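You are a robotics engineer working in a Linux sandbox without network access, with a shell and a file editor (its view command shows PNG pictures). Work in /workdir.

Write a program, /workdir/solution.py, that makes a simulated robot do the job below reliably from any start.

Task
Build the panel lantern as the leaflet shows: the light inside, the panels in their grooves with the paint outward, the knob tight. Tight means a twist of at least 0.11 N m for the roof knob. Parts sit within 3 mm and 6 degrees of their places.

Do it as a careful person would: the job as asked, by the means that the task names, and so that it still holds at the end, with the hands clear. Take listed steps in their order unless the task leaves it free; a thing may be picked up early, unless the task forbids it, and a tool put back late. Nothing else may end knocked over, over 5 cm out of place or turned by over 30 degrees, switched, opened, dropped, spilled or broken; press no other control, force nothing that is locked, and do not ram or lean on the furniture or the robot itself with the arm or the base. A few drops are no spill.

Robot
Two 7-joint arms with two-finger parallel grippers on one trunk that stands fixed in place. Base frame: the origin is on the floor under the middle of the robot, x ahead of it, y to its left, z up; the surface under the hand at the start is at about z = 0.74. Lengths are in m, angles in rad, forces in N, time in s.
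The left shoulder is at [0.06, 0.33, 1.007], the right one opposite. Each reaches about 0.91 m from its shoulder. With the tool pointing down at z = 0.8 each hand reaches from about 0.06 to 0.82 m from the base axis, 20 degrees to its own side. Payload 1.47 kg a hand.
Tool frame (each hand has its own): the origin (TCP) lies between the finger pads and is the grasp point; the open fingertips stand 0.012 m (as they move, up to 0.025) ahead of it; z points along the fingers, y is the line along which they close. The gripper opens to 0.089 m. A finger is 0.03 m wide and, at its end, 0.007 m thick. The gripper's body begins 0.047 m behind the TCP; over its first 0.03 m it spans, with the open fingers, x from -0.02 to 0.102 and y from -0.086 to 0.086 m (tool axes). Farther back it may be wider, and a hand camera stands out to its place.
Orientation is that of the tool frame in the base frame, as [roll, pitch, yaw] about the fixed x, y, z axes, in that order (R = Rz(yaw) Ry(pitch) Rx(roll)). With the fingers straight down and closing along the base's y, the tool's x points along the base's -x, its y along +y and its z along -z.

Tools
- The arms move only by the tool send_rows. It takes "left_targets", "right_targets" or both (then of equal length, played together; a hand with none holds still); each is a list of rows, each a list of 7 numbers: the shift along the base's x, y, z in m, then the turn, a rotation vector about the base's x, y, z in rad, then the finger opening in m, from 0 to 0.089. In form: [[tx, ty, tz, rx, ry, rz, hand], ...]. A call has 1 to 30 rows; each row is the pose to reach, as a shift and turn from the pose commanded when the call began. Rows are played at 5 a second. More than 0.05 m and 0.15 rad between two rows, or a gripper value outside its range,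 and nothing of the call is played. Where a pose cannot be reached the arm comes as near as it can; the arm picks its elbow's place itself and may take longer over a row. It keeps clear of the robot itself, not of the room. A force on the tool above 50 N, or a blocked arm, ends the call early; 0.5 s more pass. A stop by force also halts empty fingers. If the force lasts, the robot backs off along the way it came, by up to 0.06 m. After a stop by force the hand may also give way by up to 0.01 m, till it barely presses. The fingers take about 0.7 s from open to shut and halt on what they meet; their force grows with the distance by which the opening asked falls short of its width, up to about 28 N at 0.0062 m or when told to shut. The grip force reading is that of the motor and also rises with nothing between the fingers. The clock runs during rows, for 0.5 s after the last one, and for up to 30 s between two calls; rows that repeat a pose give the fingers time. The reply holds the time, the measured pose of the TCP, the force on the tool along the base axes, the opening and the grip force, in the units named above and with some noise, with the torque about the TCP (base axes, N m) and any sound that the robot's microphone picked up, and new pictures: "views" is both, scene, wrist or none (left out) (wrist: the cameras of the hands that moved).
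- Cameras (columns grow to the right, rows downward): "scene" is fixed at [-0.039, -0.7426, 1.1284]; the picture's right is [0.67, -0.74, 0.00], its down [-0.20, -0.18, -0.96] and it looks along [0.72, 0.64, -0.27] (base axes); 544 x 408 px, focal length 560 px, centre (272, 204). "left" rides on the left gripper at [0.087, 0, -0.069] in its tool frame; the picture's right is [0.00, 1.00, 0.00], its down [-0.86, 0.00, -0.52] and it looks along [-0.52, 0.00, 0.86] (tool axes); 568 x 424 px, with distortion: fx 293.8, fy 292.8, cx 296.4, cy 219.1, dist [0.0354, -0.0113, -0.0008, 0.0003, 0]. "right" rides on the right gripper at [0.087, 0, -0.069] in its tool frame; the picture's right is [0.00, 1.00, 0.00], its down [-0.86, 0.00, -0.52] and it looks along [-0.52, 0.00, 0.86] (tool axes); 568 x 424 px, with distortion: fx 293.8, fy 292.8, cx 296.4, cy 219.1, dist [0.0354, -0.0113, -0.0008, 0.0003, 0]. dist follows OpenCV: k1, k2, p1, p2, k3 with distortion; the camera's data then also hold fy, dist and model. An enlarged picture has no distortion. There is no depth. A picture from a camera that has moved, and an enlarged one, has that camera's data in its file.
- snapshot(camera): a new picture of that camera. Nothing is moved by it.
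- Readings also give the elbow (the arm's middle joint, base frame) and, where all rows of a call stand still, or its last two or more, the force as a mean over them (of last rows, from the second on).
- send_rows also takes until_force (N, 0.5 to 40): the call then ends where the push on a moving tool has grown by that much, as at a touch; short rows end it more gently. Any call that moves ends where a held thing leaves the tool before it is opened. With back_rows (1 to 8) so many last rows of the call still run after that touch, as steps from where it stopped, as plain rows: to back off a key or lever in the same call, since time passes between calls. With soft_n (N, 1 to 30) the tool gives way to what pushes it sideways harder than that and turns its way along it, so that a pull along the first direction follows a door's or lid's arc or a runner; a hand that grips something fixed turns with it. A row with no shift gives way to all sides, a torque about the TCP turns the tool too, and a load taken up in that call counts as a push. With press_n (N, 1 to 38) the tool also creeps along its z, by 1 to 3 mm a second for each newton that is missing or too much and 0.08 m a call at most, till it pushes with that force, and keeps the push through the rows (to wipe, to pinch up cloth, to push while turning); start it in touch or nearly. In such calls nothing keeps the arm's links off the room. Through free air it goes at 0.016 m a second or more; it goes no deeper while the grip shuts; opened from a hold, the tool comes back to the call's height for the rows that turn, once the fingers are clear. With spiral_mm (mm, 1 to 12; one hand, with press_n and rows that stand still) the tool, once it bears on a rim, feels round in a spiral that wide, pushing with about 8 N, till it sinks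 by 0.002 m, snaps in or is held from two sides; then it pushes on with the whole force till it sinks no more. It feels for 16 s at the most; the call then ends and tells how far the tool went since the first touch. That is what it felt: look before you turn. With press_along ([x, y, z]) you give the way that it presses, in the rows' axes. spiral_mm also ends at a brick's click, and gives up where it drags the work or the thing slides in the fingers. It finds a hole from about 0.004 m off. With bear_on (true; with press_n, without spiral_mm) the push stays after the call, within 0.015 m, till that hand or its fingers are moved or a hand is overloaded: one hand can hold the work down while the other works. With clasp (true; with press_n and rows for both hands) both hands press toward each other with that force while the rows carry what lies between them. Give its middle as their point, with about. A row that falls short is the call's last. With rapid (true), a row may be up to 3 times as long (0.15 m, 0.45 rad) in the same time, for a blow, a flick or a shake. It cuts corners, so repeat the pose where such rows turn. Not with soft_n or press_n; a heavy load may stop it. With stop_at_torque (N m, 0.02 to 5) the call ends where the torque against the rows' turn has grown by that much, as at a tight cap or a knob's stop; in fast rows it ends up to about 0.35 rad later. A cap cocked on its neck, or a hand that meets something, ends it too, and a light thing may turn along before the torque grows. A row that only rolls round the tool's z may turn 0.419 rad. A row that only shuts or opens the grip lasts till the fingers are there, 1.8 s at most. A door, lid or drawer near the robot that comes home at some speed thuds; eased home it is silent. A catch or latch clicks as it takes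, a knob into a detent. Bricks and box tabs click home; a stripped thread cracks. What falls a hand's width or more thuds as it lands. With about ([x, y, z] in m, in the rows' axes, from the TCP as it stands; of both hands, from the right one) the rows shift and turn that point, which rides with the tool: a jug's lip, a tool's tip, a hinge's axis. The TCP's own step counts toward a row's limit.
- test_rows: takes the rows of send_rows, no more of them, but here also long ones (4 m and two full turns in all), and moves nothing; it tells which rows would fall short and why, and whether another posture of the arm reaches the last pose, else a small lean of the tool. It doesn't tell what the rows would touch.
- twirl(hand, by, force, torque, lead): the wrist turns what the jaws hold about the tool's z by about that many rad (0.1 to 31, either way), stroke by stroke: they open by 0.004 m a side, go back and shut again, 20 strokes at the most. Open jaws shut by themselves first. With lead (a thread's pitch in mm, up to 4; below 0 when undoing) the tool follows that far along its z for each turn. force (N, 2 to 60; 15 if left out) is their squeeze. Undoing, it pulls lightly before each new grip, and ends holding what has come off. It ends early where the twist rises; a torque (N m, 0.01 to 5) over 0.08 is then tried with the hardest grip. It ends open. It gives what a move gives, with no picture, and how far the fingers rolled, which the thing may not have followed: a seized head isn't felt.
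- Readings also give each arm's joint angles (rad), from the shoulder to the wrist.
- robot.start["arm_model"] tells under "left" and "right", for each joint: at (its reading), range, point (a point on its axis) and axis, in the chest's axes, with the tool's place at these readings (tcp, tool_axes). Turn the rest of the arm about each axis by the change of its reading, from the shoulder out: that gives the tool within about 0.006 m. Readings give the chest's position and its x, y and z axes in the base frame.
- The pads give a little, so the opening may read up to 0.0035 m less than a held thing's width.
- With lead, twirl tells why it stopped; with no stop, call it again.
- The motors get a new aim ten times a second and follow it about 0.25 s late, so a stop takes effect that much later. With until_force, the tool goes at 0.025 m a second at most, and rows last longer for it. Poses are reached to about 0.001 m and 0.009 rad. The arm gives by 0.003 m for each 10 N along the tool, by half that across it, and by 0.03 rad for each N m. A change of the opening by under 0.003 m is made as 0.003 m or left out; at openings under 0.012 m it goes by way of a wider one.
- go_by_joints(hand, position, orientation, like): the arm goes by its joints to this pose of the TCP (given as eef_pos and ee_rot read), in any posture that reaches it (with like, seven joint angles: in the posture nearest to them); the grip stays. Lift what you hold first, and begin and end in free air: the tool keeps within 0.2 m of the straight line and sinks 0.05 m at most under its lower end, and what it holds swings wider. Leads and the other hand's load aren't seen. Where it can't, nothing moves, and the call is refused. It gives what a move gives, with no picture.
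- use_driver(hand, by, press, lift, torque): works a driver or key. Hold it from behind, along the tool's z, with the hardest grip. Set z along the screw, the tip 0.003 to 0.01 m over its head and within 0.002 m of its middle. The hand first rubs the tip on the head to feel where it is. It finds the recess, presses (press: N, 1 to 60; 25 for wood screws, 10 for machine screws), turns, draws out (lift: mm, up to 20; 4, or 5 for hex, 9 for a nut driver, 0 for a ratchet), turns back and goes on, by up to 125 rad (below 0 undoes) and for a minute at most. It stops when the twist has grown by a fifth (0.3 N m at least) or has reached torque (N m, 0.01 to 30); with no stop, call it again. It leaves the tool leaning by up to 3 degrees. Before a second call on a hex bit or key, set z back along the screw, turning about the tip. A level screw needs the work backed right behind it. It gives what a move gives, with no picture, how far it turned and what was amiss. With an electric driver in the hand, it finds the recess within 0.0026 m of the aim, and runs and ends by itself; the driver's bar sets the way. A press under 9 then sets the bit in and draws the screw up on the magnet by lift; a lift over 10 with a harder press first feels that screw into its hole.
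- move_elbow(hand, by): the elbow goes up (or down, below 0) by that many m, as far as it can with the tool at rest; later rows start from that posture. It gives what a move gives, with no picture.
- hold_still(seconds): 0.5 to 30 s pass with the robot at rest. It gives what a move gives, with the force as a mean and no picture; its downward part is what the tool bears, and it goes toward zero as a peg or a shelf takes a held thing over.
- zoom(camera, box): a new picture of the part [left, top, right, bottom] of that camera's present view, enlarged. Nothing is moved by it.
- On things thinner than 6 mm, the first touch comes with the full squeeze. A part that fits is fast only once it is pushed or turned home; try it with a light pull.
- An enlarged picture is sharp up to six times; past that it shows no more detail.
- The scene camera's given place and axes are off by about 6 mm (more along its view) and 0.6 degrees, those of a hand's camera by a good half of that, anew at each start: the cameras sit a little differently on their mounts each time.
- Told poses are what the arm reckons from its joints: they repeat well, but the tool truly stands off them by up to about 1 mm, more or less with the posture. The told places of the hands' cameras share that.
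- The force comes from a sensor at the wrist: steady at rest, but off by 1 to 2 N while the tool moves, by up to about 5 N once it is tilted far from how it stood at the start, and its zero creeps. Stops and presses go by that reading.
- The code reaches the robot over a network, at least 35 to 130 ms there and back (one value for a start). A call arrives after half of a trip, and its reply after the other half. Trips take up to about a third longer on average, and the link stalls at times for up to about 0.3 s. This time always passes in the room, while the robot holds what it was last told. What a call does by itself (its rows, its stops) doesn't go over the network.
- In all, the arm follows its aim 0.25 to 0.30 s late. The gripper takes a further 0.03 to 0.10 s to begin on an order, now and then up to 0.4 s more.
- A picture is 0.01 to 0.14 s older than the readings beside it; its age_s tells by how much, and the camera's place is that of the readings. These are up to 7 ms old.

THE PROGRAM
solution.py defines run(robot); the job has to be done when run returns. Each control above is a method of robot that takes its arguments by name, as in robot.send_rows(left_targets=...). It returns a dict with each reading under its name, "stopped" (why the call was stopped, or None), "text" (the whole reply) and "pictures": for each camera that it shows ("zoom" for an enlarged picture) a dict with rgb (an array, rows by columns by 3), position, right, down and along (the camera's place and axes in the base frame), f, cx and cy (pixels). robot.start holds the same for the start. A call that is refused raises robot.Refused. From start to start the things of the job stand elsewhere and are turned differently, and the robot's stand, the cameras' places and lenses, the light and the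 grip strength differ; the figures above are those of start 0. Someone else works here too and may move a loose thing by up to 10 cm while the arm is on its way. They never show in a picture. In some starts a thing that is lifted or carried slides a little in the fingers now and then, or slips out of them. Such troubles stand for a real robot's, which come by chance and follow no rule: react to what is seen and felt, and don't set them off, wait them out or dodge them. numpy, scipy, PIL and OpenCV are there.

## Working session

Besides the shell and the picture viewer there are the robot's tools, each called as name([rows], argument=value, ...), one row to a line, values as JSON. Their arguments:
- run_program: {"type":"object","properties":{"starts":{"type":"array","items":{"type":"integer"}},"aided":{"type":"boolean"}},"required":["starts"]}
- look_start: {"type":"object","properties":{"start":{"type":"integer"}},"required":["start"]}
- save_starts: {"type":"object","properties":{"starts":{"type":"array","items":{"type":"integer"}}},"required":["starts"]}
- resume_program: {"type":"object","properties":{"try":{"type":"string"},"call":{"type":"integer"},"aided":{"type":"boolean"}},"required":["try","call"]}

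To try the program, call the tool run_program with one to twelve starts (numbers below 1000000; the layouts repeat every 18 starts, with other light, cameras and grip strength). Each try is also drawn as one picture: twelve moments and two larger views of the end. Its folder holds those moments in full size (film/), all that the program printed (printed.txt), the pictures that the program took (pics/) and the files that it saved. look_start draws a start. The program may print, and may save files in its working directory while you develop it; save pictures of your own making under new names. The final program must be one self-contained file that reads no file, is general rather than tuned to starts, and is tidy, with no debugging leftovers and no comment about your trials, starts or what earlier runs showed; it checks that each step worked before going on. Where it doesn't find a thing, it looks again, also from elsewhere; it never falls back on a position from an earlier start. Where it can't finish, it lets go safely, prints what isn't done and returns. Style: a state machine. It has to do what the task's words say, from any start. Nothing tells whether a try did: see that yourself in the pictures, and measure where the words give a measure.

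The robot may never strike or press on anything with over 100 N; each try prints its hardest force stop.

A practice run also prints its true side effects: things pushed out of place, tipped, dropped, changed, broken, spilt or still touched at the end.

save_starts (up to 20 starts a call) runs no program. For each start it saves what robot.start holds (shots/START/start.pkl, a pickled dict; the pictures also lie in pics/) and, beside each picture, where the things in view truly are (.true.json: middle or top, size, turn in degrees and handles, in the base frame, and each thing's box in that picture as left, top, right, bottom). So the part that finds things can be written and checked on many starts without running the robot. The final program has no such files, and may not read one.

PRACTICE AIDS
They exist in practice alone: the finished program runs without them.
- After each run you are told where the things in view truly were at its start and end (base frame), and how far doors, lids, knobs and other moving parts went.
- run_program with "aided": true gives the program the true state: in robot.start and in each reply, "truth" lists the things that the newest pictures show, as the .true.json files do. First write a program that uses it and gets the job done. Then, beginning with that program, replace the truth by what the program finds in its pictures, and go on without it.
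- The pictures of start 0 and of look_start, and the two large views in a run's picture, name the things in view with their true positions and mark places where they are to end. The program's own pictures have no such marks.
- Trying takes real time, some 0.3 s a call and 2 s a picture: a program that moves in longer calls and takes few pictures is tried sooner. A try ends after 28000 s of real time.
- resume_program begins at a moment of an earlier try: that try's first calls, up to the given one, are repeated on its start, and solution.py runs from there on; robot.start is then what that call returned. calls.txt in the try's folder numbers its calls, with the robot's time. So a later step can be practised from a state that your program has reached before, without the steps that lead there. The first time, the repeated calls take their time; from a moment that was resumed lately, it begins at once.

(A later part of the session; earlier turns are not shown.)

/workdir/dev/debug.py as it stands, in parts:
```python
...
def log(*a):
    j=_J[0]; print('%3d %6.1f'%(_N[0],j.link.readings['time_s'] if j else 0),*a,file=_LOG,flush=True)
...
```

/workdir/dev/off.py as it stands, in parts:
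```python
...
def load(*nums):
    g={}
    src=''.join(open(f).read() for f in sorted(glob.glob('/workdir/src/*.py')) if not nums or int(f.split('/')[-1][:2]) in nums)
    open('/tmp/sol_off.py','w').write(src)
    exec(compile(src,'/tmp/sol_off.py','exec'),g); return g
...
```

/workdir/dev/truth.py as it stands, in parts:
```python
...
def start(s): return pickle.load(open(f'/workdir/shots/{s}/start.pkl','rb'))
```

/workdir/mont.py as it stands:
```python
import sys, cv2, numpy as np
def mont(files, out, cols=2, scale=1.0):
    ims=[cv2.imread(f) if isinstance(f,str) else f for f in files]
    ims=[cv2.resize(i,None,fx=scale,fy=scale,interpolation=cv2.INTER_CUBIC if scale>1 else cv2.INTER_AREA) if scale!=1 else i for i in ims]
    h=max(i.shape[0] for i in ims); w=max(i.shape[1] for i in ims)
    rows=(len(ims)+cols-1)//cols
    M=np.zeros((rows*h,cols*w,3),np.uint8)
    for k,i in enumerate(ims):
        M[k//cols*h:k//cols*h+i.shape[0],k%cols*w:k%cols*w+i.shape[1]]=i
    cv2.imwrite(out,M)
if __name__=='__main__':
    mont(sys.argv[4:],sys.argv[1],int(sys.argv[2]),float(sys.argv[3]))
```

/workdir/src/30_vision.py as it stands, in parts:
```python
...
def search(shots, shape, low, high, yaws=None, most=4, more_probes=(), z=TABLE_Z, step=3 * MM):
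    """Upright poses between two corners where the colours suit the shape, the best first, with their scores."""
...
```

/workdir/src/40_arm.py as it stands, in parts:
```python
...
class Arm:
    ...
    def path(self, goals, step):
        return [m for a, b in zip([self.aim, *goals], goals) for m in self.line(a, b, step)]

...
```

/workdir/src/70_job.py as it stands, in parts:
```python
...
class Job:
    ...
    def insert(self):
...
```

```bash
cd /workdir; cat dev/debug.py build.py lg.py dev/ed.py dev/off.py dev/x2.py dev/truth.py; ls runs
```

```text
# ================= development only
import pickle, base64, traceback, sys
_LOG=open('log.txt','w'); _J=[None]; _N=[0]; _SH=[0]; _SNAP=[]; _TRUTH=[None]; _FITS=[]
def log(*a):
    j=_J[0]; print('%3d %6.1f'%(_N[0],j.link.readings['time_s'] if j else 0),*a,file=_LOG,flush=True)
def _p(m,ref=None):
    if ref is not None: m=inverse(ref)@m
    return '(%.2f %.2f %.2f | %.2f %.2f %.2f)'%(*(m[:3,3]*1000),*np.degrees(Rotation.from_matrix(m[:3,:3]).as_rotvec()))
_call=Link.call
def call(self,name,**kw):
    r=_call(self,name,**kw); _N[0]+=1
    if r.get('truth'): _TRUTH[0]=r['truth']
    if name not in('zoom','snapshot'):
        side=kw.get('hand') or ('left' if 'left_targets' in kw else 'right')
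        a=_J[0].arms[side=='right']; m=a.pose; q=a.reading('joint angles')
        o={k:v for k,v in kw.items() if 'targets' not in k and k not in('position','orientation','like','hand')}
        log('  ',name[:4],side[0],len(kw.get(side+'_targets',[])),' '.join('%s=%s'%(k[:7],v) for k,v in o.items()),'at %.1f %.1f %.1f'%tuple(m[:3,3]*1000),'h/t/r %.1f %.1f %.1f'%tuple(np.degrees(tool_angles(m))),'F',a.reading('contact_force'),'Tz',a.reading('ft_torque')[2],'gap %.1f'%(a.gap*1000),'q3 %.1f q5 %.1f q6 %.1f/%.1f q7 %.1f/%.1f'%(q[2],q[4],q[5],a.posture(m)[2],q[6],a.posture(m)[1]),('STOP '+r['stopped'][11:70]) if r['stopped'] else '')
        if name=='twirl' or 'press_n' in kw or 'stop_at_torque' in kw: log('     ',r['text'].replace('\n',' ; ')[:400])
        for k,v in r.items():
            if 'sound' in k and v: log('   SOUND',v)
    return r
Link.call=call
_shot=Shot.__init__
def shot_init(self,picture,arm):
    _shot(self,picture,arm); self.n=_N[0]; self.marks={}
    _flush(); _FITS.append(self)
Shot.__init__=shot_init
def _flush():
    for s in _FITS[-3:]:
        if not s.marks or getattr(s,'drawn',None)==list(map(id,s.marks.values())): continue
        k=2; im=cv2.resize(s.rgb[...,::-1].astype(np.uint8),None,fx=k,fy=k,interpolation=cv2.INTER_CUBIC)
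        for px in s.marks.values():
            for p in px: cv2.circle(im,tuple(np.round(((p+.5)*k-.5)*16).astype(int).tolist()),16,(0,0,255),-1,cv2.LINE_AA,4)
        cv2.putText(im,str(s.n),(5,25),0,.8,(255,255,255),2)
        cv2.imwrite('ov_%03d.jpg'%s.n,im,[1,85]); s.drawn=list(map(id,s.marks.values()))
    del _FITS[:-3]
_NAMES={'base':'lantern base','roof':'lantern roof','post block':'post block','panel block':'slotted block','light':'battery tea light','knob':'roof knob','post':'grooved post','panel':'poured panel'}
def _vs(shape,m):
    T=_TRUTH[0]
    if not T: return ''
    if isinstance(T,dict): T=T.get('things',sum((v if isinstance(v,list) else v.get('things',[]) for v in T.values() if isinstance(v,(list,dict))),[]))
    c=carry(m,(0,0,0.0145 if shape is KNOB else shape.height/2)); T=[t for t in T if t['name']==_NAMES.get(shape.name)]
    if not T: return 'T?'
    t=min(T,key=lambda t:length(t['centre']-c))
    return 'T %.1f %.1f %.1f y%.0f t%s'%(*((t['centre']-c)*1000),np.degrees(wrap(t['yaw']*DEG-yaw_of(m),shape.period or 1e-6)),t['tilt'])
_ga=grooves_ahead
_fit=fit
def fit(shots,shape,guess,slack=ON_TABLE,things=(),*a,**kw):
    r=_fit(shots,shape,guess,slack,things,*a,**kw)
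    if sys._getframe(1).f_code.co_name!='find' or r.share>0.6: log('    fit',shape.name,[s.n for s in shots],'share %.2f n %d'%(r.share,r.count),'d',_p(r.pose,guess),'at %.1f %.1f %.1f'%tuple(r.pose[:3,3]*1000),('mount '+_p(shots[0].arm.mount)) if 'mount_slack' in kw else '',_vs(shape,r.pose))
    for s in shots:
        key=(shape.name,tuple(np.round(r.pose[:2,3]/0.03)))
        if r.share>=getattr(s,'best',{}).get(key,0):
            s.best={**getattr(s,'best',{}),key:r.share}
            s.marks[key]=s.project(carry(r.pose,visible_edges(s,shape,r.pose,things)[0]))
    return r
def _dump(j):
    T=j.bench.all+j.arms; ix=lambda t:None if t is None else T.index(t); m=j.move
    return dict(call=_N[0],state=j.state.name,things=[(ix(t.carrier),t.local.copy(),t in j.bench.lost) for t in j.bench.all],table=j.bench.table,steps=len(j.steps),
        arms=[{k:v for k,v in vars(a).items() if k!='link'} for a in j.arms],
        move=m and dict(vars(m),part=ix(m.part),arm=ix(m.arm),host=ix(m.host),grasp=tuple(m.grasp)))
def _restore(robot,d):
    class R: start=dict(robot.start,**{'arm_model':{s:dict(point=[[0,0,0]]) for s in('left','right')},'pictures':{s:dict(f=1,cx=0,cy=0,rgb=np.zeros((2,2,3)),position=[0,0,0],right=[1,0,0],down=[0,1,0],along=[0,0,1]) for s in('left','right')}})
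    j=Job(R); j.link.robot=robot; T=j.bench.all+j.arms; ob=lambda i:None if i is None else T[i]
    j.bench.lost=set(); j.bench.table=d['table']; j.state=State[d['state']]; j.steps=j.steps[len(j.steps)-d['steps']:]
    for t,(c,l,lost) in zip(j.bench.all,d['things']):
        t.carrier,t.local=ob(c),l
        if lost: j.bench.lost.add(t)
    for a,v in zip(j.arms,d['arms']): vars(a).update(v)
    if d['move']:
        m=d['move']; j.move=Move(ob(m['part']),ob(m['arm']),Grasp(*m['grasp']),ob(m['host']),m['seat'],m['entry'])
        vars(j.move).update({k:v for k,v in m.items() if k not in('part','arm','host','grasp')})
    _N[0]=d['call']; return j
def _wrap(name):
    f=getattr(Job,name)
    def g(self):
        _SNAP.append(pickle.dumps(_dump(self))); pickle.dump(_SNAP,open('states.pkl','wb'))
        m=self.move
        log(name.upper(),self.steps[0].name if self.steps else '',('%s %s try %d'%(m.arm.side,m.part.shape.name,m.tries)) if m else '')
        try: return f(self)
        except Trouble as t: log('TROUBLE',t); raise
        finally: _flush()
    setattr(Job,name,g)
for _s in State:
    if _s is not State.END: _wrap(_s.name.lower())
_ins=Job.insert
def _insert(self):
    m=self.move; a=m.arm; f=m.part.shape.skin[m.part.shape.skin[:,2]==0]; T=m.goal@m.part.local
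    off=carry(inverse(T),carry(m.part.pose,f))-f
    r=_ins(self); log('RESULT',m.part.shape.name,'try',m.tries,r.name,'off x %.2f..%.2f y %.2f..%.2f'%tuple(1000*v for v in(off[:,0].min(),off[:,0].max(),off[:,1].min(),off[:,1].max())),'left %.1f'%(m.left*1000)); return r
Job.insert=_insert
RESUME=None
def run(robot):
    j=_J[0]=_restore(robot,pickle.loads(base64.b64decode(RESUME))) if RESUME else Job(robot)
    try: j.run()
    except Exception: log(traceback.format_exc()); print(traceback.format_exc()[-600:])
    log('END')
"""build.py final | dev [RUN CALL [STATE]] [+extra.py]"""
import sys,glob,pickle,base64
src=''.join(open(f).read() for f in sorted(glob.glob('/workdir/src/*.py')))
args=[a for a in sys.argv[1:] if a[0]!='+']
if args[0]=='dev':
    src+=open('/workdir/dev/debug.py').read()
    if len(args)>1:
        S=[s for s in pickle.load(open(f'/workdir/runs/{args[1]}/states.pkl','rb')) if pickle.loads(s)['call']==int(args[2]) and (len(args)<4 or pickle.loads(s)['state']==args[3])]
        print([pickle.loads(s)['state'] for s in S])
        src=src.replace('RESUME=None','RESUME=%r'%base64.b64encode(S[0]).decode())
    for a in sys.argv[1:]:
        if a[0]=='+': src+='\n'+open(a[1:]).read()
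compile(src,'s','exec'); open('/workdir/solution.py','w').write(src)
"""lg.py RUN FROM TO [regex-to-drop]  compact log"""
import sys,re,glob
f=glob.glob('/workdir/runs/%s*/log.txt'%sys.argv[1])[0]; a,b=int(sys.argv[2]),int(sys.argv[3]); drop=sys.argv[4] if len(sys.argv)>4 else None
prev=None
for l in open(f):
    m=re.match(r' *(\d+) +([\d.]+) +(.*)',l)
    if not m: print(l.rstrip()[:200]); continue
    if not a<=int(m[1])<=b: continue
    t=m[3]
    if drop and re.search(drop,t): continue
    if re.match(r'send . 3  at',t) and 'STOP' not in t:
        if prev=='d': continue
        prev='d'
    else: prev=None
    t=re.sub(r' q3.*?q7 \S+','',t).replace('h/t/r ','').replace('share ','').replace('until_f=','u')
    t=re.sub(r'(\d\.\d)\d\b(?=[ )])',r'\1',t) if t.startswith('fit') and 0 else t
    print(m[1],t[:170])
def sub(f,a,b):
    f='/workdir/'+f; s=open(f).read(); assert s.count(a)==1,(f,a[:80],s.count(a)); open(f,'w').write(s.replace(a,b))
def cut(f,a,z,b):
    """replace from a up to (not including) z"""
    f='/workdir/'+f; s=open(f).read(); assert s.count(a)==1,(f,a[:80],s.count(a)); i=s.index(a); j=s.index(z,i+1) if z else len(s); open(f,'w').write(s[:i]+b+s[j:])
G,S,V,A,B,P,J,D='src/10_geometry.py','src/20_shapes.py','src/30_vision.py','src/40_arm.py','src/50_bench.py','src/60_plan.py','src/70_job.py','dev/debug.py'
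import sys,pickle,glob,time,numpy as np,cv2
sys.path[:0]=['/workdir','/workdir/dev']
from mont import mont
def load(*nums):
    g={}
    src=''.join(open(f).read() for f in sorted(glob.glob('/workdir/src/*.py')) if not nums or int(f.split('/')[-1][:2]) in nums)
    open('/tmp/sol_off.py','w').write(src)
    exec(compile(src,'/tmp/sol_off.py','exec'),g); return g
class FakeArm:
    def __init__(s,tool,gap=0.089): s.pose=tool; s.gap=gap; s.mount=np.eye(4); s.table_colour=None
NAMES={'base':'lantern base','roof':'lantern roof','post block':'post block','panel block':'slotted block','light':'battery tea light','knob':'roof knob','post':'grooved post','panel':'poured panel'}
def draw(g,shot,items,k=2,things=()):
    im=cv2.resize(shot.rgb[...,::-1].astype(np.uint8),None,fx=k,fy=k,interpolation=cv2.INTER_CUBIC)
    for shape,m in items:
        if len(shape.edges): pts=g['visible_edges'](shot,shape,m,things)[0]
        else: pts=np.array([p for c,p in shape.probes])
        for p in shot.project(g['carry'](m,pts)): cv2.circle(im,tuple(np.round(((p+.5)*k-.5)*16).astype(int).tolist()),18,(0,0,255),-1,cv2.LINE_AA,4)
    return im
_rec=Job.recover
def _r(self):
    if self.move and self.move.part.carrier is self.move.arm and self.move.arm.gap < 0.0004: self.steps=self.steps; return State.END
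    return _rec(self)
Job.recover=_r
import json,pickle,numpy as np
def load(s):
    th={}
    for c in('scene','left','right'):
        for t in json.load(open(f'/workdir/shots/{s}/pics/000_{c}.true.json'))['things']:
            th[(t['name'],tuple(t['centre']))]=t
    out={}
    for k in sorted(th): out.setdefault(k[0],[]).append(th[k])
    return out
def start(s): return pickle.load(open(f'/workdir/shots/{s}/start.pkl','rb'))
002_start0
003_start3
004_start3
005_start3
006_start3
007_start3
008_start0
008_start12
008_start13
008_start14
008_start16
008_start4
008_start8
008_start9
009_start0
009_start14
009_start3
010_start14
011_start14
012_start0
012_start11
012_start14
012_start3
013_start1
013_start11
013_start14
013_start3
014_start11
014_start14
014_start3
015_start3
016_start3
```

View /workdir/start0/pics/000_scene.png

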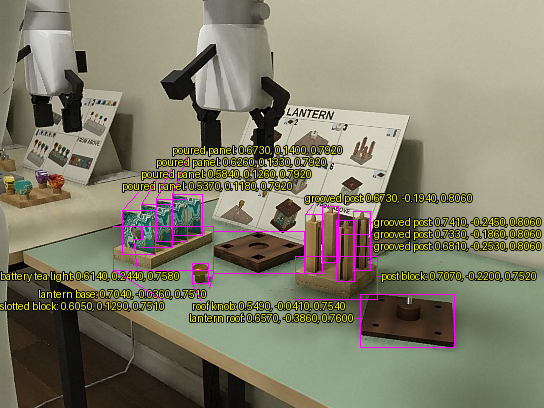

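```bash
cd /workdir; python3 lg.py 016_start3 495 535 | cut -c1-150; python3 mont.py pics/a.png 2 0.55 runs/016_start3/ov_521.jpg runs/016_start3/ov_502.jpg runs/016_start3/ov_380.jpg runs/016_start3/ov_388.jpg
```

```text
495 send l 3  at 618.2 -32.0 938.7 -97.3 0.2 -0.5 F [-0.4  0.3 -0.1] Tz -0.01 gap 4.0 
502 fit panel [502] 0.90 n 30 d (-0.30 -0.38 0.00 | 0.01 0.13 -0.01) at 617.6 -32.4 853.8  T 0.2 -0.7 0.2 y1 t1
502 fit panel [502] 0.90 n 30 d (-0.30 1.55 0.00 | 0.00 0.14 -0.11) at 617.7 -32.5 853.8  T 0.1 -0.7 0.2 y1 t1
502 fit panel [502] 0.90 n 30 d (-0.28 -2.31 0.00 | 0.01 0.12 0.09) at 617.5 -32.4 853.8  T 0.2 -0.7 0.2 y1 t1
502 fit panel [502] 0.97 n 31 d (-0.18 -0.10 0.00 | 0.14 0.02 -0.01) at 617.9 -28.4 853.9  T 0.1 -2.3 0.2 y1 t1
502 fit panel [502] 0.93 n 30 d (-1.55 -0.73 0.00 | -0.17 -0.20 0.05) at 617.3 -37.6 854.0  T 0.4 2.4 0.1 y1 t1
502 fit panel [502] 0.91 n 32 d (0.13 0.26 0.00 | 0.32 0.09 -0.00) at 618.1 -24.3 854.2  T 0.1 -4.3 0.0 y1 t1
502 fit panel [502] 0.87 n 30 d (1.33 -0.65 0.00 | -0.08 -0.12 -0.06) at 617.0 -38.5 854.1  T 0.2 1.0 0.2 y1 t1
502 fit panel [502] 0.91 n 33 d (0.25 0.67 0.00 | 0.54 0.16 -0.02) at 618.4 -19.0 855.0  T -0.0 -6.5 -0.3 y1 t1
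502 fit panel [502] 0.89 n 28 d (0.97 -0.92 0.00 | -0.19 -0.09 -0.03) at 616.5 -44.0 854.8  T 0.3 3.4 -0.1 y1 t1
502 fit panel [502] 0.93 n 29 d (-0.55 -0.45 0.00 | -0.20 0.14 0.10) at 617.6 -32.7 849.8  T 0.3 -0.5 4.2 y1 t1
502 fit panel [502] 0.93 n 28 d (0.03 -0.41 0.00 | -0.29 0.15 0.20) at 617.6 -32.1 845.8  T 0.3 -1.1 8.2 y1 t1
502 fit panel [502] 0.78 n 27 d (1.51 -0.26 0.00 | -0.17 -0.03 0.12) at 617.7 -30.7 841.8  T 0.2 -2.4 12.2 y1 t1
502 fit panel [502] 0.77 n 26 d (1.00 -0.29 0.00 | -0.09 0.01 0.05) at 617.6 -31.2 837.8  T 0.2 -1.9 16.2 y1 t1
502 fit panel [502] 0.68 n 25 d (1.88 -0.23 0.00 | -0.08 -0.08 0.04) at 617.7 -30.3 833.8  T 0.2 -2.7 20.2 y1 t1
502 fit panel [502] 0.71 n 24 d (-0.20 -0.38 0.00 | -0.02 0.13 -0.00) at 617.5 -32.4 829.8  T 0.3 -0.8 24.2 y1 t1
502 fit base [502] 1.00 n 12 d (0.08 -0.25 0.00 | 0.00 0.00 -0.06) at 575.5 -26.3 739.0  T 0.5 -0.7 1.0 y1 t0
502 fit post [502] 0.95 n 20 d (0.19 -0.06 0.02 | 0.07 0.22 0.21) at 612.1 -74.8 747.3  T 0.9 -0.2 0.7 y1 t0
502 fit post [502] 1.00 n 14 d (0.02 -0.00 0.00 | 0.00 0.02 -0.02) at 624.2 10.5 747.2  T -0.0 0.3 0.8 y1 t0
503 send l 3  at 617.1 -31.9 938.7 -97.3 0.2 -0.5 F [-0.4  0.3  0.1] Tz -0.01 gap 4.0 
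509 INSERT panel 4 left panel try 5
510 send l 7 u3 at 618.4 -32.4 932.0 -97.3 0.2 -0.5 F [-0.4  0.3  0.2] Tz -0.02 gap 4.0 
511 send l 30 u6 at 618.3 -32.3 847.1 -97.3 0.2 -0.4 F [-0.3 -0.1  0.7] Tz -0.01 gap 4.0 STOP row 30 (left hand): the force on the tool changed by as 
511 RESULT panel try 5 RELEASE off x 0.20..0.21 y 0.41..0.63 left 1.0
511 RELEASE panel 4 left panel try 5
512 send l 1  at 618.3 -32.2 847.0 -97.3 0.2 -0.5 F [-0.4  0.2  0.1] Tz -0.01 gap 18.0 
513 send l 4  at 618.1 -31.8 872.0 -97.3 0.2 -0.4 F [-0.4  0.1  0.2] Tz -0.01 gap 18.0 
513 CHECK panel 4 left panel try 5
514 send l 13  at 586.3 -11.7 925.7 -32.9 30.1 -0.1 F [-0.3  0.2  0.5] Tz -0.02 gap 18.0 
515 fit base [515] 0.95 n 21 d (0.00 0.18 0.02 | 0.00 0.00 -0.21) at 575.5 -26.1 739.0  T 0.5 -0.9 1.0 y1 t0
515 fit panel [515] 1.00 n 25 d (-0.00 0.49 0.00 | -0.33 -0.00 0.14) at 617.6 -32.1 761.0  T 0.6 0.0 1.0 y1 t0
515 ARRANGE the roof 
515 CHOOSE the roof 
516 send l 16  at 379.5 420.7 1080.1 0.0 30.0 -0.2 F [-0.2  0.2  0.1] Tz -0.03 gap 18.0 
517 send r 8  at 518.0 -358.3 910.5 -3.5 25.0 0.1 F [ 1.5 -1.4 -0.4] Tz 0.08 gap 18.0 
518 fit roof [518] 0.83 n 118 d (0.58 -0.24 -0.94 | 0.00 0.00 -0.09) at 564.7 -362.0 739.4  T 0.3 0.0 0.6 y1 t0
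518 PICK the roof right roof try 0
519 send r 6  at 563.9 -361.9 902.2 15.5 0.2 0.1 F [ 0.8 -0.1 -0.2] Tz -0.01 gap 60.0 
520 send r 18 u6 at 564.3 -362.0 812.9 15.5 0.3 0.1 F [ 1.2 -0.4 -0.2] Tz -0.01 gap 60.0 
521 fit roof [521] 0.87 n 123 d (0.18 0.71 0.35 | 0.00 0.00 0.01) at 565.1 -361.4 739.7  T -0.1 -0.6 0.3 y1 t0
522 send r 8 u6 at 564.5 -361.1 773.6 15.5 0.2 0.2 F [ 0.5 -0.2 -0.3] Tz -0.01 gap 60.0 
523 send r 1  at 564.7 -361.2 773.8 15.5 0.3 0.1 F [ 0.8 -0.2  0. ] Tz -0.02 gap 35.6 
523 TROUBLE the roof is not between the fingers
523 RECOVER the roof right roof try 0
523 SURVEY the roof 
524 send r 13  at 509.3 -250.2 1109.4 0.1 30.0 0.2 F [ 2.1 -1.3 -1.3] Tz 0.08 gap 35.6 
526 send l 11  at 510.0 129.6 1109.7 0.1 29.9 -0.1 F [-0.4  0.3 -0.2] Tz -0.04 gap 18.0 
527 fit base [525, 527] 0.45 n 115 d (-0.64 0.55 0.02 | 0.00 0.00 0.03) at 575.0 -25.5 739.0  T 1.0 -1.5 1.0 y1 t0
527 fit roof [525, 527] 0.00 n 152 d (0.00 0.00 0.00 | 0.00 0.00 0.00) at 565.1 -361.4 739.7  T -48.1 111.4 337.3 y-18 t30
527 fit panel block [525, 527] 0.99 n 132 d (-0.56 0.04 0.57 | 0.00 0.00 0.00) at 566.2 174.9 738.1  T -1.2 -0.9 1.9 y0 t0
527 fit post block [525, 527] 0.54 n 142 d (-2.21 -0.33 -0.21 | 0.00 0.00 -0.24) at 660.6 -214.0 737.9  T 2.4 1.0 2.1 y1 t0
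527 fit knob [525, 527] 0.84 n 61 d (0.12 -0.11 0.00 | 0.00 0.00 0.00) at 728.2 -324.8 740.0  T 0.8 0.8 -0.5 y0 t0
528 send l 4  at 580.0 191.0 1110.3 0.1 30.0 -0.1 F [-0.4  0.   0.2] Tz -0.01 gap 18.0 
530 send r 4  at 579.9 -310.2 1109.6 0.1 30.0 0.2 F [ 1.9 -1.3 -1. ] Tz 0.1 gap 35.6 
531 fit panel block [529, 531] 0.88 n 92 d (0.27 1.20 0.25 | 0.00 0.00 -0.12) at 565.1 175.5 738.4  T -0.1 -1.5 1.6 y0 t0
531 fit knob [529, 531] 0.00 n 55 d (0.00 0.00 0.00 | 0.00 0.00 0.00) at 728.2 -324.8 740.0  T 0.8 0.8 -0.5 y0 t0
532 send l 6  at 459.8 270.4 1110.2 0.1 30.1 -0.1 F [-0.3  0.2 -0.1] Tz -0.02 gap 18.0 
534 send r 6  at 459.0 -389.7 1109.6 0.1 29.9 0.2 F [ 2.3 -1.2 -1.4] Tz 0.09 gap 35.6 
535 fit panel block [533, 535] 1.00 n 51 d (-1.59 0.90 0.49 | 0.00 0.00 -0.03) at 563.9 174.1 738.9  T 1.1 -0.1 1.1 y0 t0
535 fit base [533, 535] 0.69 n 135 d (-2.06 0.66 -0.96 | 0.00 0.00 -2.20) at 572.0 -26.1 739.0  T 4.0 -0.9 1.0 y1 t0
535 fit base [533, 535] 0.68 n 135 d (-2.11 0.67 -0.95 | 0.00 0.00 -2.17) at 572.0 -26.1 739.0  T 4.0 -0.9 1.0 y1 t0
535 TROUBLE not found: knob, post block, roof
535 RECOVER the roof 
535 FINISH the roof 
```

View /workdir/pics/a.png

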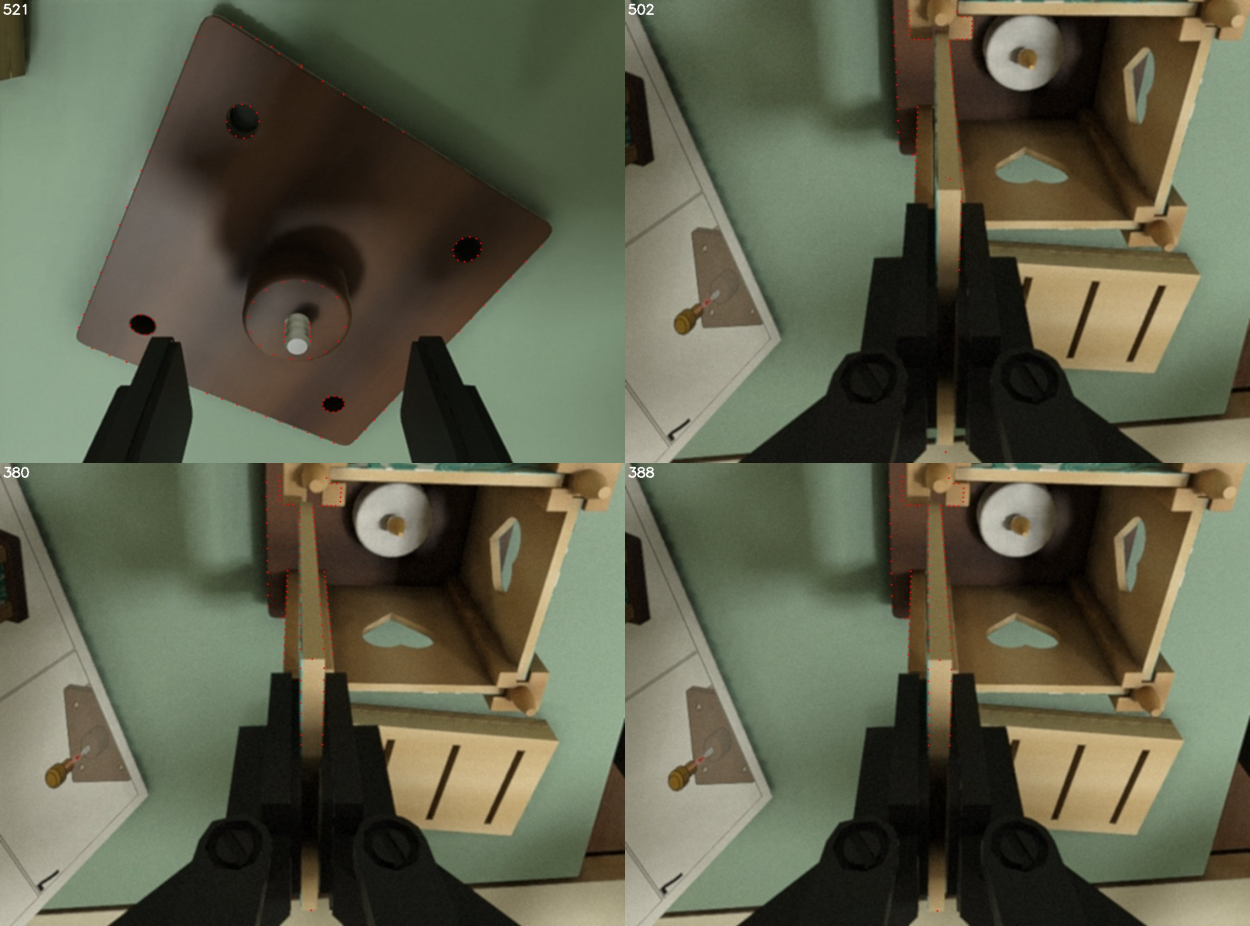

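```bash
cd /workdir; python3 -c "
import cv2,glob
im=cv2.imread('runs/016_start3/ov_521.jpg'); print(im.shape)
c=im[400:700,400:700]; c=cv2.resize(c,None,fx=2,fy=2,interpolation=cv2.INTER_CUBIC); c=(255*(c/255.)**0.6).astype('uint8')
im2=cv2.imread('runs/016_start3/ov_518.jpg'); im2=cv2.resize(im2,None,fx=600/im2.shape[0],fy=600/im2.shape[0]); im2=(255*(im2/255.)**0.6).astype('uint8')
import numpy as np
cv2.imwrite('pics/a.png',np.hstack([c,im2]))
import pickle
s=pickle.load(open('shots/0/start.pkl','rb')); print(s['arm_model']['left']['range'], s['arm_model']['right']['range']); print(s['arm_model']['left'].keys()); print([k for k in s])
"; ls runs/016_start3 | grep -v ov_; ls runs/016_start3/pics | tail -4
```

```text
(842, 1136, 3)
[[-3.05433, 3.05433], [-2.02458, 2.05949], [-3.05433, 3.05433], [-0.05236, 3.15905], [-3.05433, 3.05433], [-1.65806, 3.10669], [-3.05433, 3.05433]] [[-3.05433, 3.05433], [-2.02458, 2.05949], [-3.05433, 3.05433], [-0.05236, 3.15905], [-3.05433, 3.05433], [-1.65806, 3.10669], [-3.05433, 3.05433]]
dict_keys(['at', 'range', 'point', 'axis', 'slides', 'tcp', 'tool_axes'])
['stopped', 'text', 'time_s', 'left_eef_pos', 'left_ee_rot', 'left_contact_force', 'left_ft_torque', 'left_finger_gap', 'left_grasp_force', 'left_joint angles', 'left_elbow', 'right_eef_pos', 'right_ee_rot', 'right_contact_force', 'right_ft_torque', 'right_finger_gap', 'right_grasp_force', 'right_joint angles', 'right_elbow', 'chest position', 'chest axes', 'pictures', 'arm_model']
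calls.txt
film
film.png
log.txt
pics
printed.txt
solution.py
states.pkl
586_left.json
586_left.png
588_right.json
588_right.png
```

View /workdir/pics/a.png

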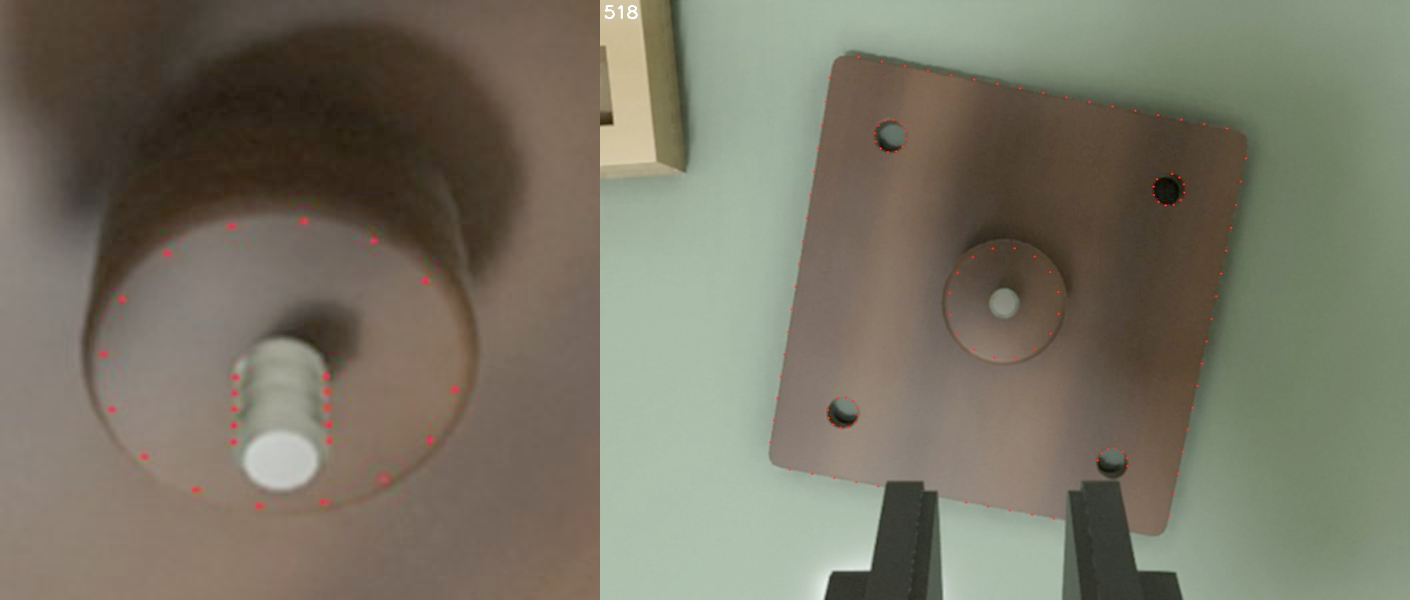

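```bash
cd /workdir; for f in runs/*/log.txt; do grep -H -B1 "held thing left" $f | cut -c1-165 | sed 's/runs.//; s/.log.txt//; s/q3.*q7//' ; done | head -30; python3 -c "
import sys; sys.path.insert(0,'dev'); import truth
for s in range(18):
    t=truth.load(s); b=t['slotted block'][0]; P=t['poured panel']
    import numpy as np
    P=sorted([p['centre'] for p in P]); d=np.subtract(P[-1],P[0])
    print(s,b['centre'][:2],round(np.degrees(np.arctan2(d[1],d[0]))),end=' | ')
"; grep -n "test_rows" -r dev/*.py | head -3; grep -h "test_rows" runs/*/calls.txt | head -3 | cut -c1-300
```

```text
013_start1- 52  107.3 ALIGN the light left light try 0
013_start1: 53  109.4    send_ l 21  at 730.5 192.2 914.9 h/t/r -3.2 -0.0 0.0 F [ 0.  -0.1 -0.2] Tz 0.0 gap 0.0  0.12/0.15 STOP stopped in ro
013_start1: 53  109.4 TROUBLE the left hand did not arrive: stopped in row 7 (left hand): the held thing left the tool; the commanded pose is now the me
014_start11-177  293.8    send l 11  at 379.0 420.2 1079.3 h/t/r -0.1 30.3 -0.0 F [-0.1  0.  -0.5] Tz -0.03 gap 52.0  0.1/-
014_start11:178  295.8    send r 15  at 515.1 -142.4 1050.2 h/t/r 55.0 27.6 0.2 F [-0.2  0.1  0.1] Tz -0.01 gap 0.0  -1.2/0.
014_start11:178  295.8 TROUBLE the right hand did not arrive: stopped in row 8 (right hand): the held thing left the tool; the commanded pose is now the
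014_start14-157  239.0    send r 26  at 484.7 -68.3 978.5 h/t/r 62.2 20.2 0.0 F [ 0.1 -0.2  0.3] Tz 0.01 gap 20.1  -1.0/0.6 
014_start14:158  240.5    send r 4  at 458.4 -58.5 978.0 h/t/r 83.7 20.1 0.2 F [ 0.4 -0.5  0.3] Tz 0.02 gap 0.0  -1.3/0.9 ST
014_start14:158  240.5 TROUBLE the right hand did not arrive: stopped in row 4 (right hand): the held thing left the tool; the commanded pose is now the
014_start3- 34   69.6 ALIGN the light left light try 0
014_start3: 35   71.1    send l 16  at 720.6 277.5 890.5 h/t/r -0.0 0.2 -0.1 F [ 0.   0.3 -0.1] Tz 0.0 gap 0.0  -0.2/0.1 STO
014_start3: 35   71.1 TROUBLE the left hand did not arrive: stopped in row 5 (left hand): the held thing left the tool; the commanded pose is now the me
0 [0.605, 0.129] 9 | 1 [0.609, 0.075] 7 | 2 [0.632, 0.125] -4 | 3 [0.566, 0.174] -12 | 4 [0.701, 0.132] -13 | 5 [0.625, 0.185] -7 | 6 [0.592, 0.169] 18 | 7 [0.61, 0.183] -27 | 8 [0.632, 0.156] -30 | dev/e1.py:8:    r=robot.test_rows(right_targets=[[0.05*k,0,0,0,0,0,0.089] for k in range(1,10)]); print(r)
dev/e1.py:9:    r=robot.test_rows(right_targets=[[0,0,0,0,0,0.3*k,0.089] for k in range(1,10)]); print(r)
1 0.2 s test_rows
2 0.3 s test_rowsTraceback (most recent call last):
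  File "<string>", line 4, in <module>
    t=truth.load(s); b=t['slotted block'][0]; P=t['poured panel']
                       ~^^^^^^^^^^^^^^^^^
KeyError: 'slotted block'
```

```bash
cd /workdir; python3 -c "
import sys; sys.path.insert(0,'dev'); import truth
for s in range(9,18):
    t=truth.load(s); P=t.get('poured panel',[])
    import numpy as np
    if len(P)<2: print(s,'?'); continue
    P=sorted([p['centre'] for p in P]); d=np.subtract(P[-1],P[0])
    print(s,P[0][:2],round(np.degrees(np.arctan2(d[1],d[0]))),end=' | ')
"; echo; head -c 1500 runs/002_start0/printed.txt; echo; python3 -c "
import pickle,numpy as np
s=pickle.load(open('shots/0/start.pkl','rb')); m=s['arm_model']['left']
for k in ('at','point','axis','tcp','tool_axes','slides'): print(k,np.round(m[k],3).tolist())"; ls runs/016_start3/pics | head -50 | grep png | tr '\n' ' '
```

```text
9 [0.576, 0.14] 23 | 10 [0.595, 0.15] -8 | 11 [0.504, 0.166] -4 | 12 [0.613, 0.136] -27 | 13 [0.607, 0.113] -33 | 14 [0.518, 0.204] -16 | 15 [0.5, 0.067] 3 | 16 [0.586, 0.154] 3 | 17 [0.573, 0.098] 18 | 
{'stopped': None, 'text': 'time_s: 0.0\nleft_eef_pos: [0.429, 0.1739, 1.012]\nleft_ee_rot: [-3.14, 0.003, -3.14]\nleft_contact_force: [0.0, 0.0, 0.0]\nleft_ft_torque: [0.0, 0.0, 0.0]\nleft_finger_gap: 0.0888\nleft_grasp_force: 0.1\nleft_joint angles: [0.682, -0.269, -0.253, 2.182, -0.072, 1.218, -2.679]\nleft_elbow: [0.046, 0.3578, 1.3029]\nright_eef_pos: [0.4665, -0.2235, 1.0107]\nright_ee_rot: [3.142, 0.0, 3.14]\nright_contact_force: [0.0, 0.0, 0.0]\nright_ft_torque: [0.0, 0.0, 0.0]\nright_finger_gap: 0.0888\nright_grasp_force: 0.1\nright_joint angles: [1.611, -0.548, -1.121, 2.091, -0.503, 1.342, -2.461]\nright_elbow: [0.1119, -0.461, 1.269]\nchest position: [0.0001, -0.0001, 1.0071]\nchest axes: [[1.0, -0.0002,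 0.0], [0.0002, 1.0, 0.0], [0.0, 0.0, 1.0]]', 'time_s': 0.0, 'left_eef_pos': [0.429, 0.1739, 1.012], 'left_ee_rot': [-3.14, 0.003, -3.14], 'left_contact_force': [0.0, 0.0, 0.0], 'left_ft_torque': [0.0, 0.0, 0.0], 'left_finger_gap': 0.0888, 'left_grasp_force': 0.1, 'left_joint angles': [0.682, -0.269, -0.253, 2.182, -0.072, 1.218, -2.679], 'left_elbow': [0.046, 0.3578, 1.3029], 'right_eef_pos': [0.4665, -0.2235, 1.0107], 'right_ee_rot': [3.142, 0.0, 3.14], 'right_contact_force': [0.0, 0.0, 0.0], 'right_ft_torque': [0.0, 0.0, 0.0], 'right_finger_gap': 0.0888, 'right_grasp_force': 0.1, 'right_joint angles': [1.611, -0.548, -1.121, 2.091, -0.503, 1.342, -2.461], 'right_elbow': [0.1119, -0.461, 1.269], 'chest position': [0.0001, -0.0001, 1.0071], 'chest axes': [[1.0, -0.
at [0.682, -0.269, -0.253, 2.181, -0.071, 1.219, -2.679]
point [[0.06, 0.33, 0.0], [0.06, 0.33, 0.0], [-0.0, 0.379, 0.282], [0.046, 0.358, 0.296], [0.36, 0.208, 0.252], [0.36, 0.208, 0.252], [0.428, 0.174, 0.155]]
axis [[0.0, 0.0, -1.0], [0.63, 0.777, 0.0], [0.206, -0.167, -0.964], [0.423, 0.904, -0.066], [-0.841, 0.419, 0.342], [0.446, 0.895, 0.0], [-0.003, 0.001, 1.0]]
tcp [0.429, 0.174, 0.005]
tool_axes [[-1.0, -0.001, -0.003], [-0.001, 1.0, -0.001], [0.003, -0.001, -1.0]]
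197_zoom.png 200_zoom.png 201_zoom.png 206_zoom.png 211_zoom.png 214_zoom.png 221_zoom.png 224_zoom.png 225_zoom.png 228_zoom.png 234_zoom.png 236_zoom.png 242_zoom.png 244_zoom.png 266_zoom.png 268_zoom.png 270_zoom.png 276_zoom.png 291_zoom.png 295_zoom.png 296_zoom.png 299_zoom.png 305_zoom.png 307_zoom.png 313_zoom.png Traceback (most recent call last):
  File "<string>", line 4, in <module>
    for k in ('at','point','axis','tcp','tool_axes','slides'): print(k,np.round(m[k],3).tolist())
                                                                       ~~~~~~~~^^^^^^^^
    return _wrapfunc(a, 'round', decimals=decimals, out=out)
    return _wrapit(obj, method, *args, **kwds)
    result = getattr(arr, method)(*args, **kwds)
numpy._core._exceptions._UFuncOutputCastingError: Cannot cast ufunc 'multiply' output from dtype('float64') to dtype('bool') with casting rule 'same_kind'
```

```bash
cd /workdir; grep -n "RESULT" runs/016_start3/log.txt | cut -c1-110; python3 - <<'E'
import re
L=open('/workdir/runs/016_start3/log.txt').read().split('\n')
for i,l in enumerate(L):
    if 'RESULT' in l and re.search(r'left (85.6|4.0|5.1)',l):
        last=[x for x in L[max(0,i-60):i] if 'fit panel' in x][-1]
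        print(last[:130])
        for x in L[i-3:i+7]: print(re.sub(r' q3.*','',x)[:140])
        print()
E
```

```text
32:182  283.0 RESULT panel try 0 RELEASE off x 0.07..0.10 y -0.34..0.19 left 0.2
96:224  339.9 RESULT panel try 1 GAUGE off x -0.27..-0.25 y -0.24..0.07 left 85.6
135:247  372.0 RESULT panel try 1 RELEASE off x 0.11..0.13 y -0.27..0.02 left 0.5
198:288  433.5 RESULT panel try 1 GAUGE off x 0.11..0.12 y -0.14..0.12 left 4.0
252:323  480.8 RESULT panel try 2 GAUGE off x -0.09..-0.09 y 0.12..0.22 left 5.1
307:362  533.0 RESULT panel try 2 RELEASE off x 0.21..0.23 y -0.15..0.21 left 1.6
350:384  566.2 RESULT panel try 1 GAUGE off x 0.28..0.28 y -0.25..-0.16 left 90.9
368:392  575.5 RESULT panel try 2 ALIGN off x 0.38..0.38 y -0.30..-0.29 left 90.0
404:413  598.3 RESULT panel try 3 ALIGN off x -0.55..-0.53 y -0.15..0.27 left 89.6
419:419  604.6 RESULT panel try 4 ALIGN off x 0.38..0.38 y -0.22..-0.20 left 89.9
442:433  620.7 RESULT panel try 5 ALIGN off x -0.14..-0.13 y -0.70..-0.40 left 90.0
580:511  725.3 RESULT panel try 5 RELEASE off x 0.20..0.21 y 0.41..0.63 left 1.0
208  319.1     fit panel [208] share 0.97 n 58 d (0.23 -0.12 0.01 | -0.00 -0.10 0.06) at 530.0 -18.6 855.3  T 0.9 -0.4 -0.3 y-0 t1
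222  336.6 INSERT panel 2 left panel try 0
223  338.6    send l 7 until_f=3 at 531.1 -19.8 932.8 h/t/r -99.9 -0.6 -0.0 F [-0.5  0.1  0. ] Tz 0.0 gap 4.0
224  339.9    send l 30 until_f=6 at 531.0 -20.6 931.8 h/t/r -99.9 -0.7 0.2 F [-0.4  0.  -0.2] Tz -0.01 gap 4.0
224  339.9 RESULT panel try 1 GAUGE off x -0.27..-0.25 y -0.24..0.07 left 85.6
224  339.9 GAUGE panel 2 left panel try 1
225  341.1    send l 3  at 523.5 -18.2 944.2 h/t/r -99.9 -0.7 -0.2 F [-0.3 -0.1 -0.1] Tz -0.01 gap 4.0
226  343.2    send l 7 until_f=3 at 523.6 -18.8 935.7 h/t/r -99.9 -0.8 -0.3 F [-0.5  0.2  0.6] Tz 0.0 gap 4.0
227  344.4    send l 3  at 531.2 -19.6 939.6 h/t/r -99.9 -0.7 -0.2 F [-0.6  0.2 -0.1] Tz -0.01 gap 4.0
227  344.4 ALIGN panel 2 left panel try 1
228  344.4     fit panel [228] share 1.00 n 60 d (-0.36 -0.02 0.00 | -0.14 0.04 -0.05) at 530.4 -17.3 855.5  T 0.4 -0.1 -0.5 y-0 t1

279  415.6     fit panel [279] share 0.95 n 58 d (-0.30 0.45 -0.01 | 0.05 0.05 -0.07) at 566.5 -68.0 854.5  T 1.5 -0.0 -3.5 y1 t0
286  424.6 INSERT panel 3 left panel try 0
287  426.6    send l 7 until_f=3 at 568.6 -68.2 932.6 h/t/r -8.8 0.2 -0.0 F [-0.4  0.2  0. ] Tz -0.01 gap 4.0
288  433.5    send l 30 until_f=6 at 567.5 -68.2 850.5 h/t/r -8.8 0.1 -0.0 F [-1.3  0.5  0.5] Tz -0.02 gap 4.0
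288  433.5 RESULT panel try 1 GAUGE off x 0.11..0.12 y -0.14..0.12 left 4.0
288  433.5 GAUGE panel 3 left panel try 1
289  435.9    send l 9  at 566.7 -75.1 944.5 h/t/r -8.8 -0.2 0.1 F [-0.5  0.3 -0.2] Tz -0.01 gap 4.0
290  437.4    send l 7 until_f=3 at 567.2 -75.8 940.6 h/t/r -8.8 -0.1 0.1 F [-0.7  0.2  1. ] Tz -0.01 gap 4.0
291  438.6    send l 3  at 568.0 -67.6 944.7 h/t/r -8.8 -0.1 0.0 F [-0.6  0.   0. ] Tz -0.02 gap 4.0
291  438.6 ALIGN panel 3 left panel try 1
292  438.6     fit panel [292] share 0.97 n 30 d (0.50 -0.31 0.00 | 0.09 0.09 0.06) at 566.9 -68.0 855.8  T 1.9 0.2 0.2 y0 t0

316  465.3     fit panel [316] share 0.98 n 62 d (1.44 -0.03 0.00 | -0.08 0.06 -0.04) at 564.9 -68.0 854.7  T 1.8 0.4 -3.6 y1 t0
321  471.9 INSERT panel 3 left panel try 1
322  474.1    send l 8 until_f=3 at 565.6 -66.9 935.6 h/t/r -9.2 3.3 -0.3 F [-0.6  0.2  0. ] Tz -0.01 gap 4.0
323  480.8    send l 30 until_f=6 at 565.6 -66.9 855.7 h/t/r -9.2 3.3 -0.3 F [-0.6  0.2  0. ] Tz 0.0 gap 4.0
323  480.8 RESULT panel try 2 GAUGE off x -0.09..-0.09 y 0.12..0.22 left 5.1
323  480.8 GAUGE panel 3 left panel try 2
324  483.2    send l 9  at 564.9 -74.0 948.5 h/t/r -9.2 3.3 -0.4 F [-0.5  0.3 -0.1] Tz -0.01 gap 4.0
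325  485.0    send l 7 until_f=3 at 564.9 -74.5 943.7 h/t/r -9.2 3.3 -0.3 F [-0.7  0.1  0.6] Tz -0.01 gap 4.0
326  486.2    send l 3  at 565.3 -67.0 947.7 h/t/r -9.2 3.3 -0.4 F [-0.5  0.2 -0.1] Tz -0.01 gap 4.0
326  486.2 ALIGN panel 3 left panel try 2
327  486.2     fit panel [327] share 0.98 n 60 d (-0.53 -0.19 0.00 | 0.06 -0.11 0.00) at 566.2 -68.5 855.7  T 1.9 0.2 -0.7 y0 t2
```

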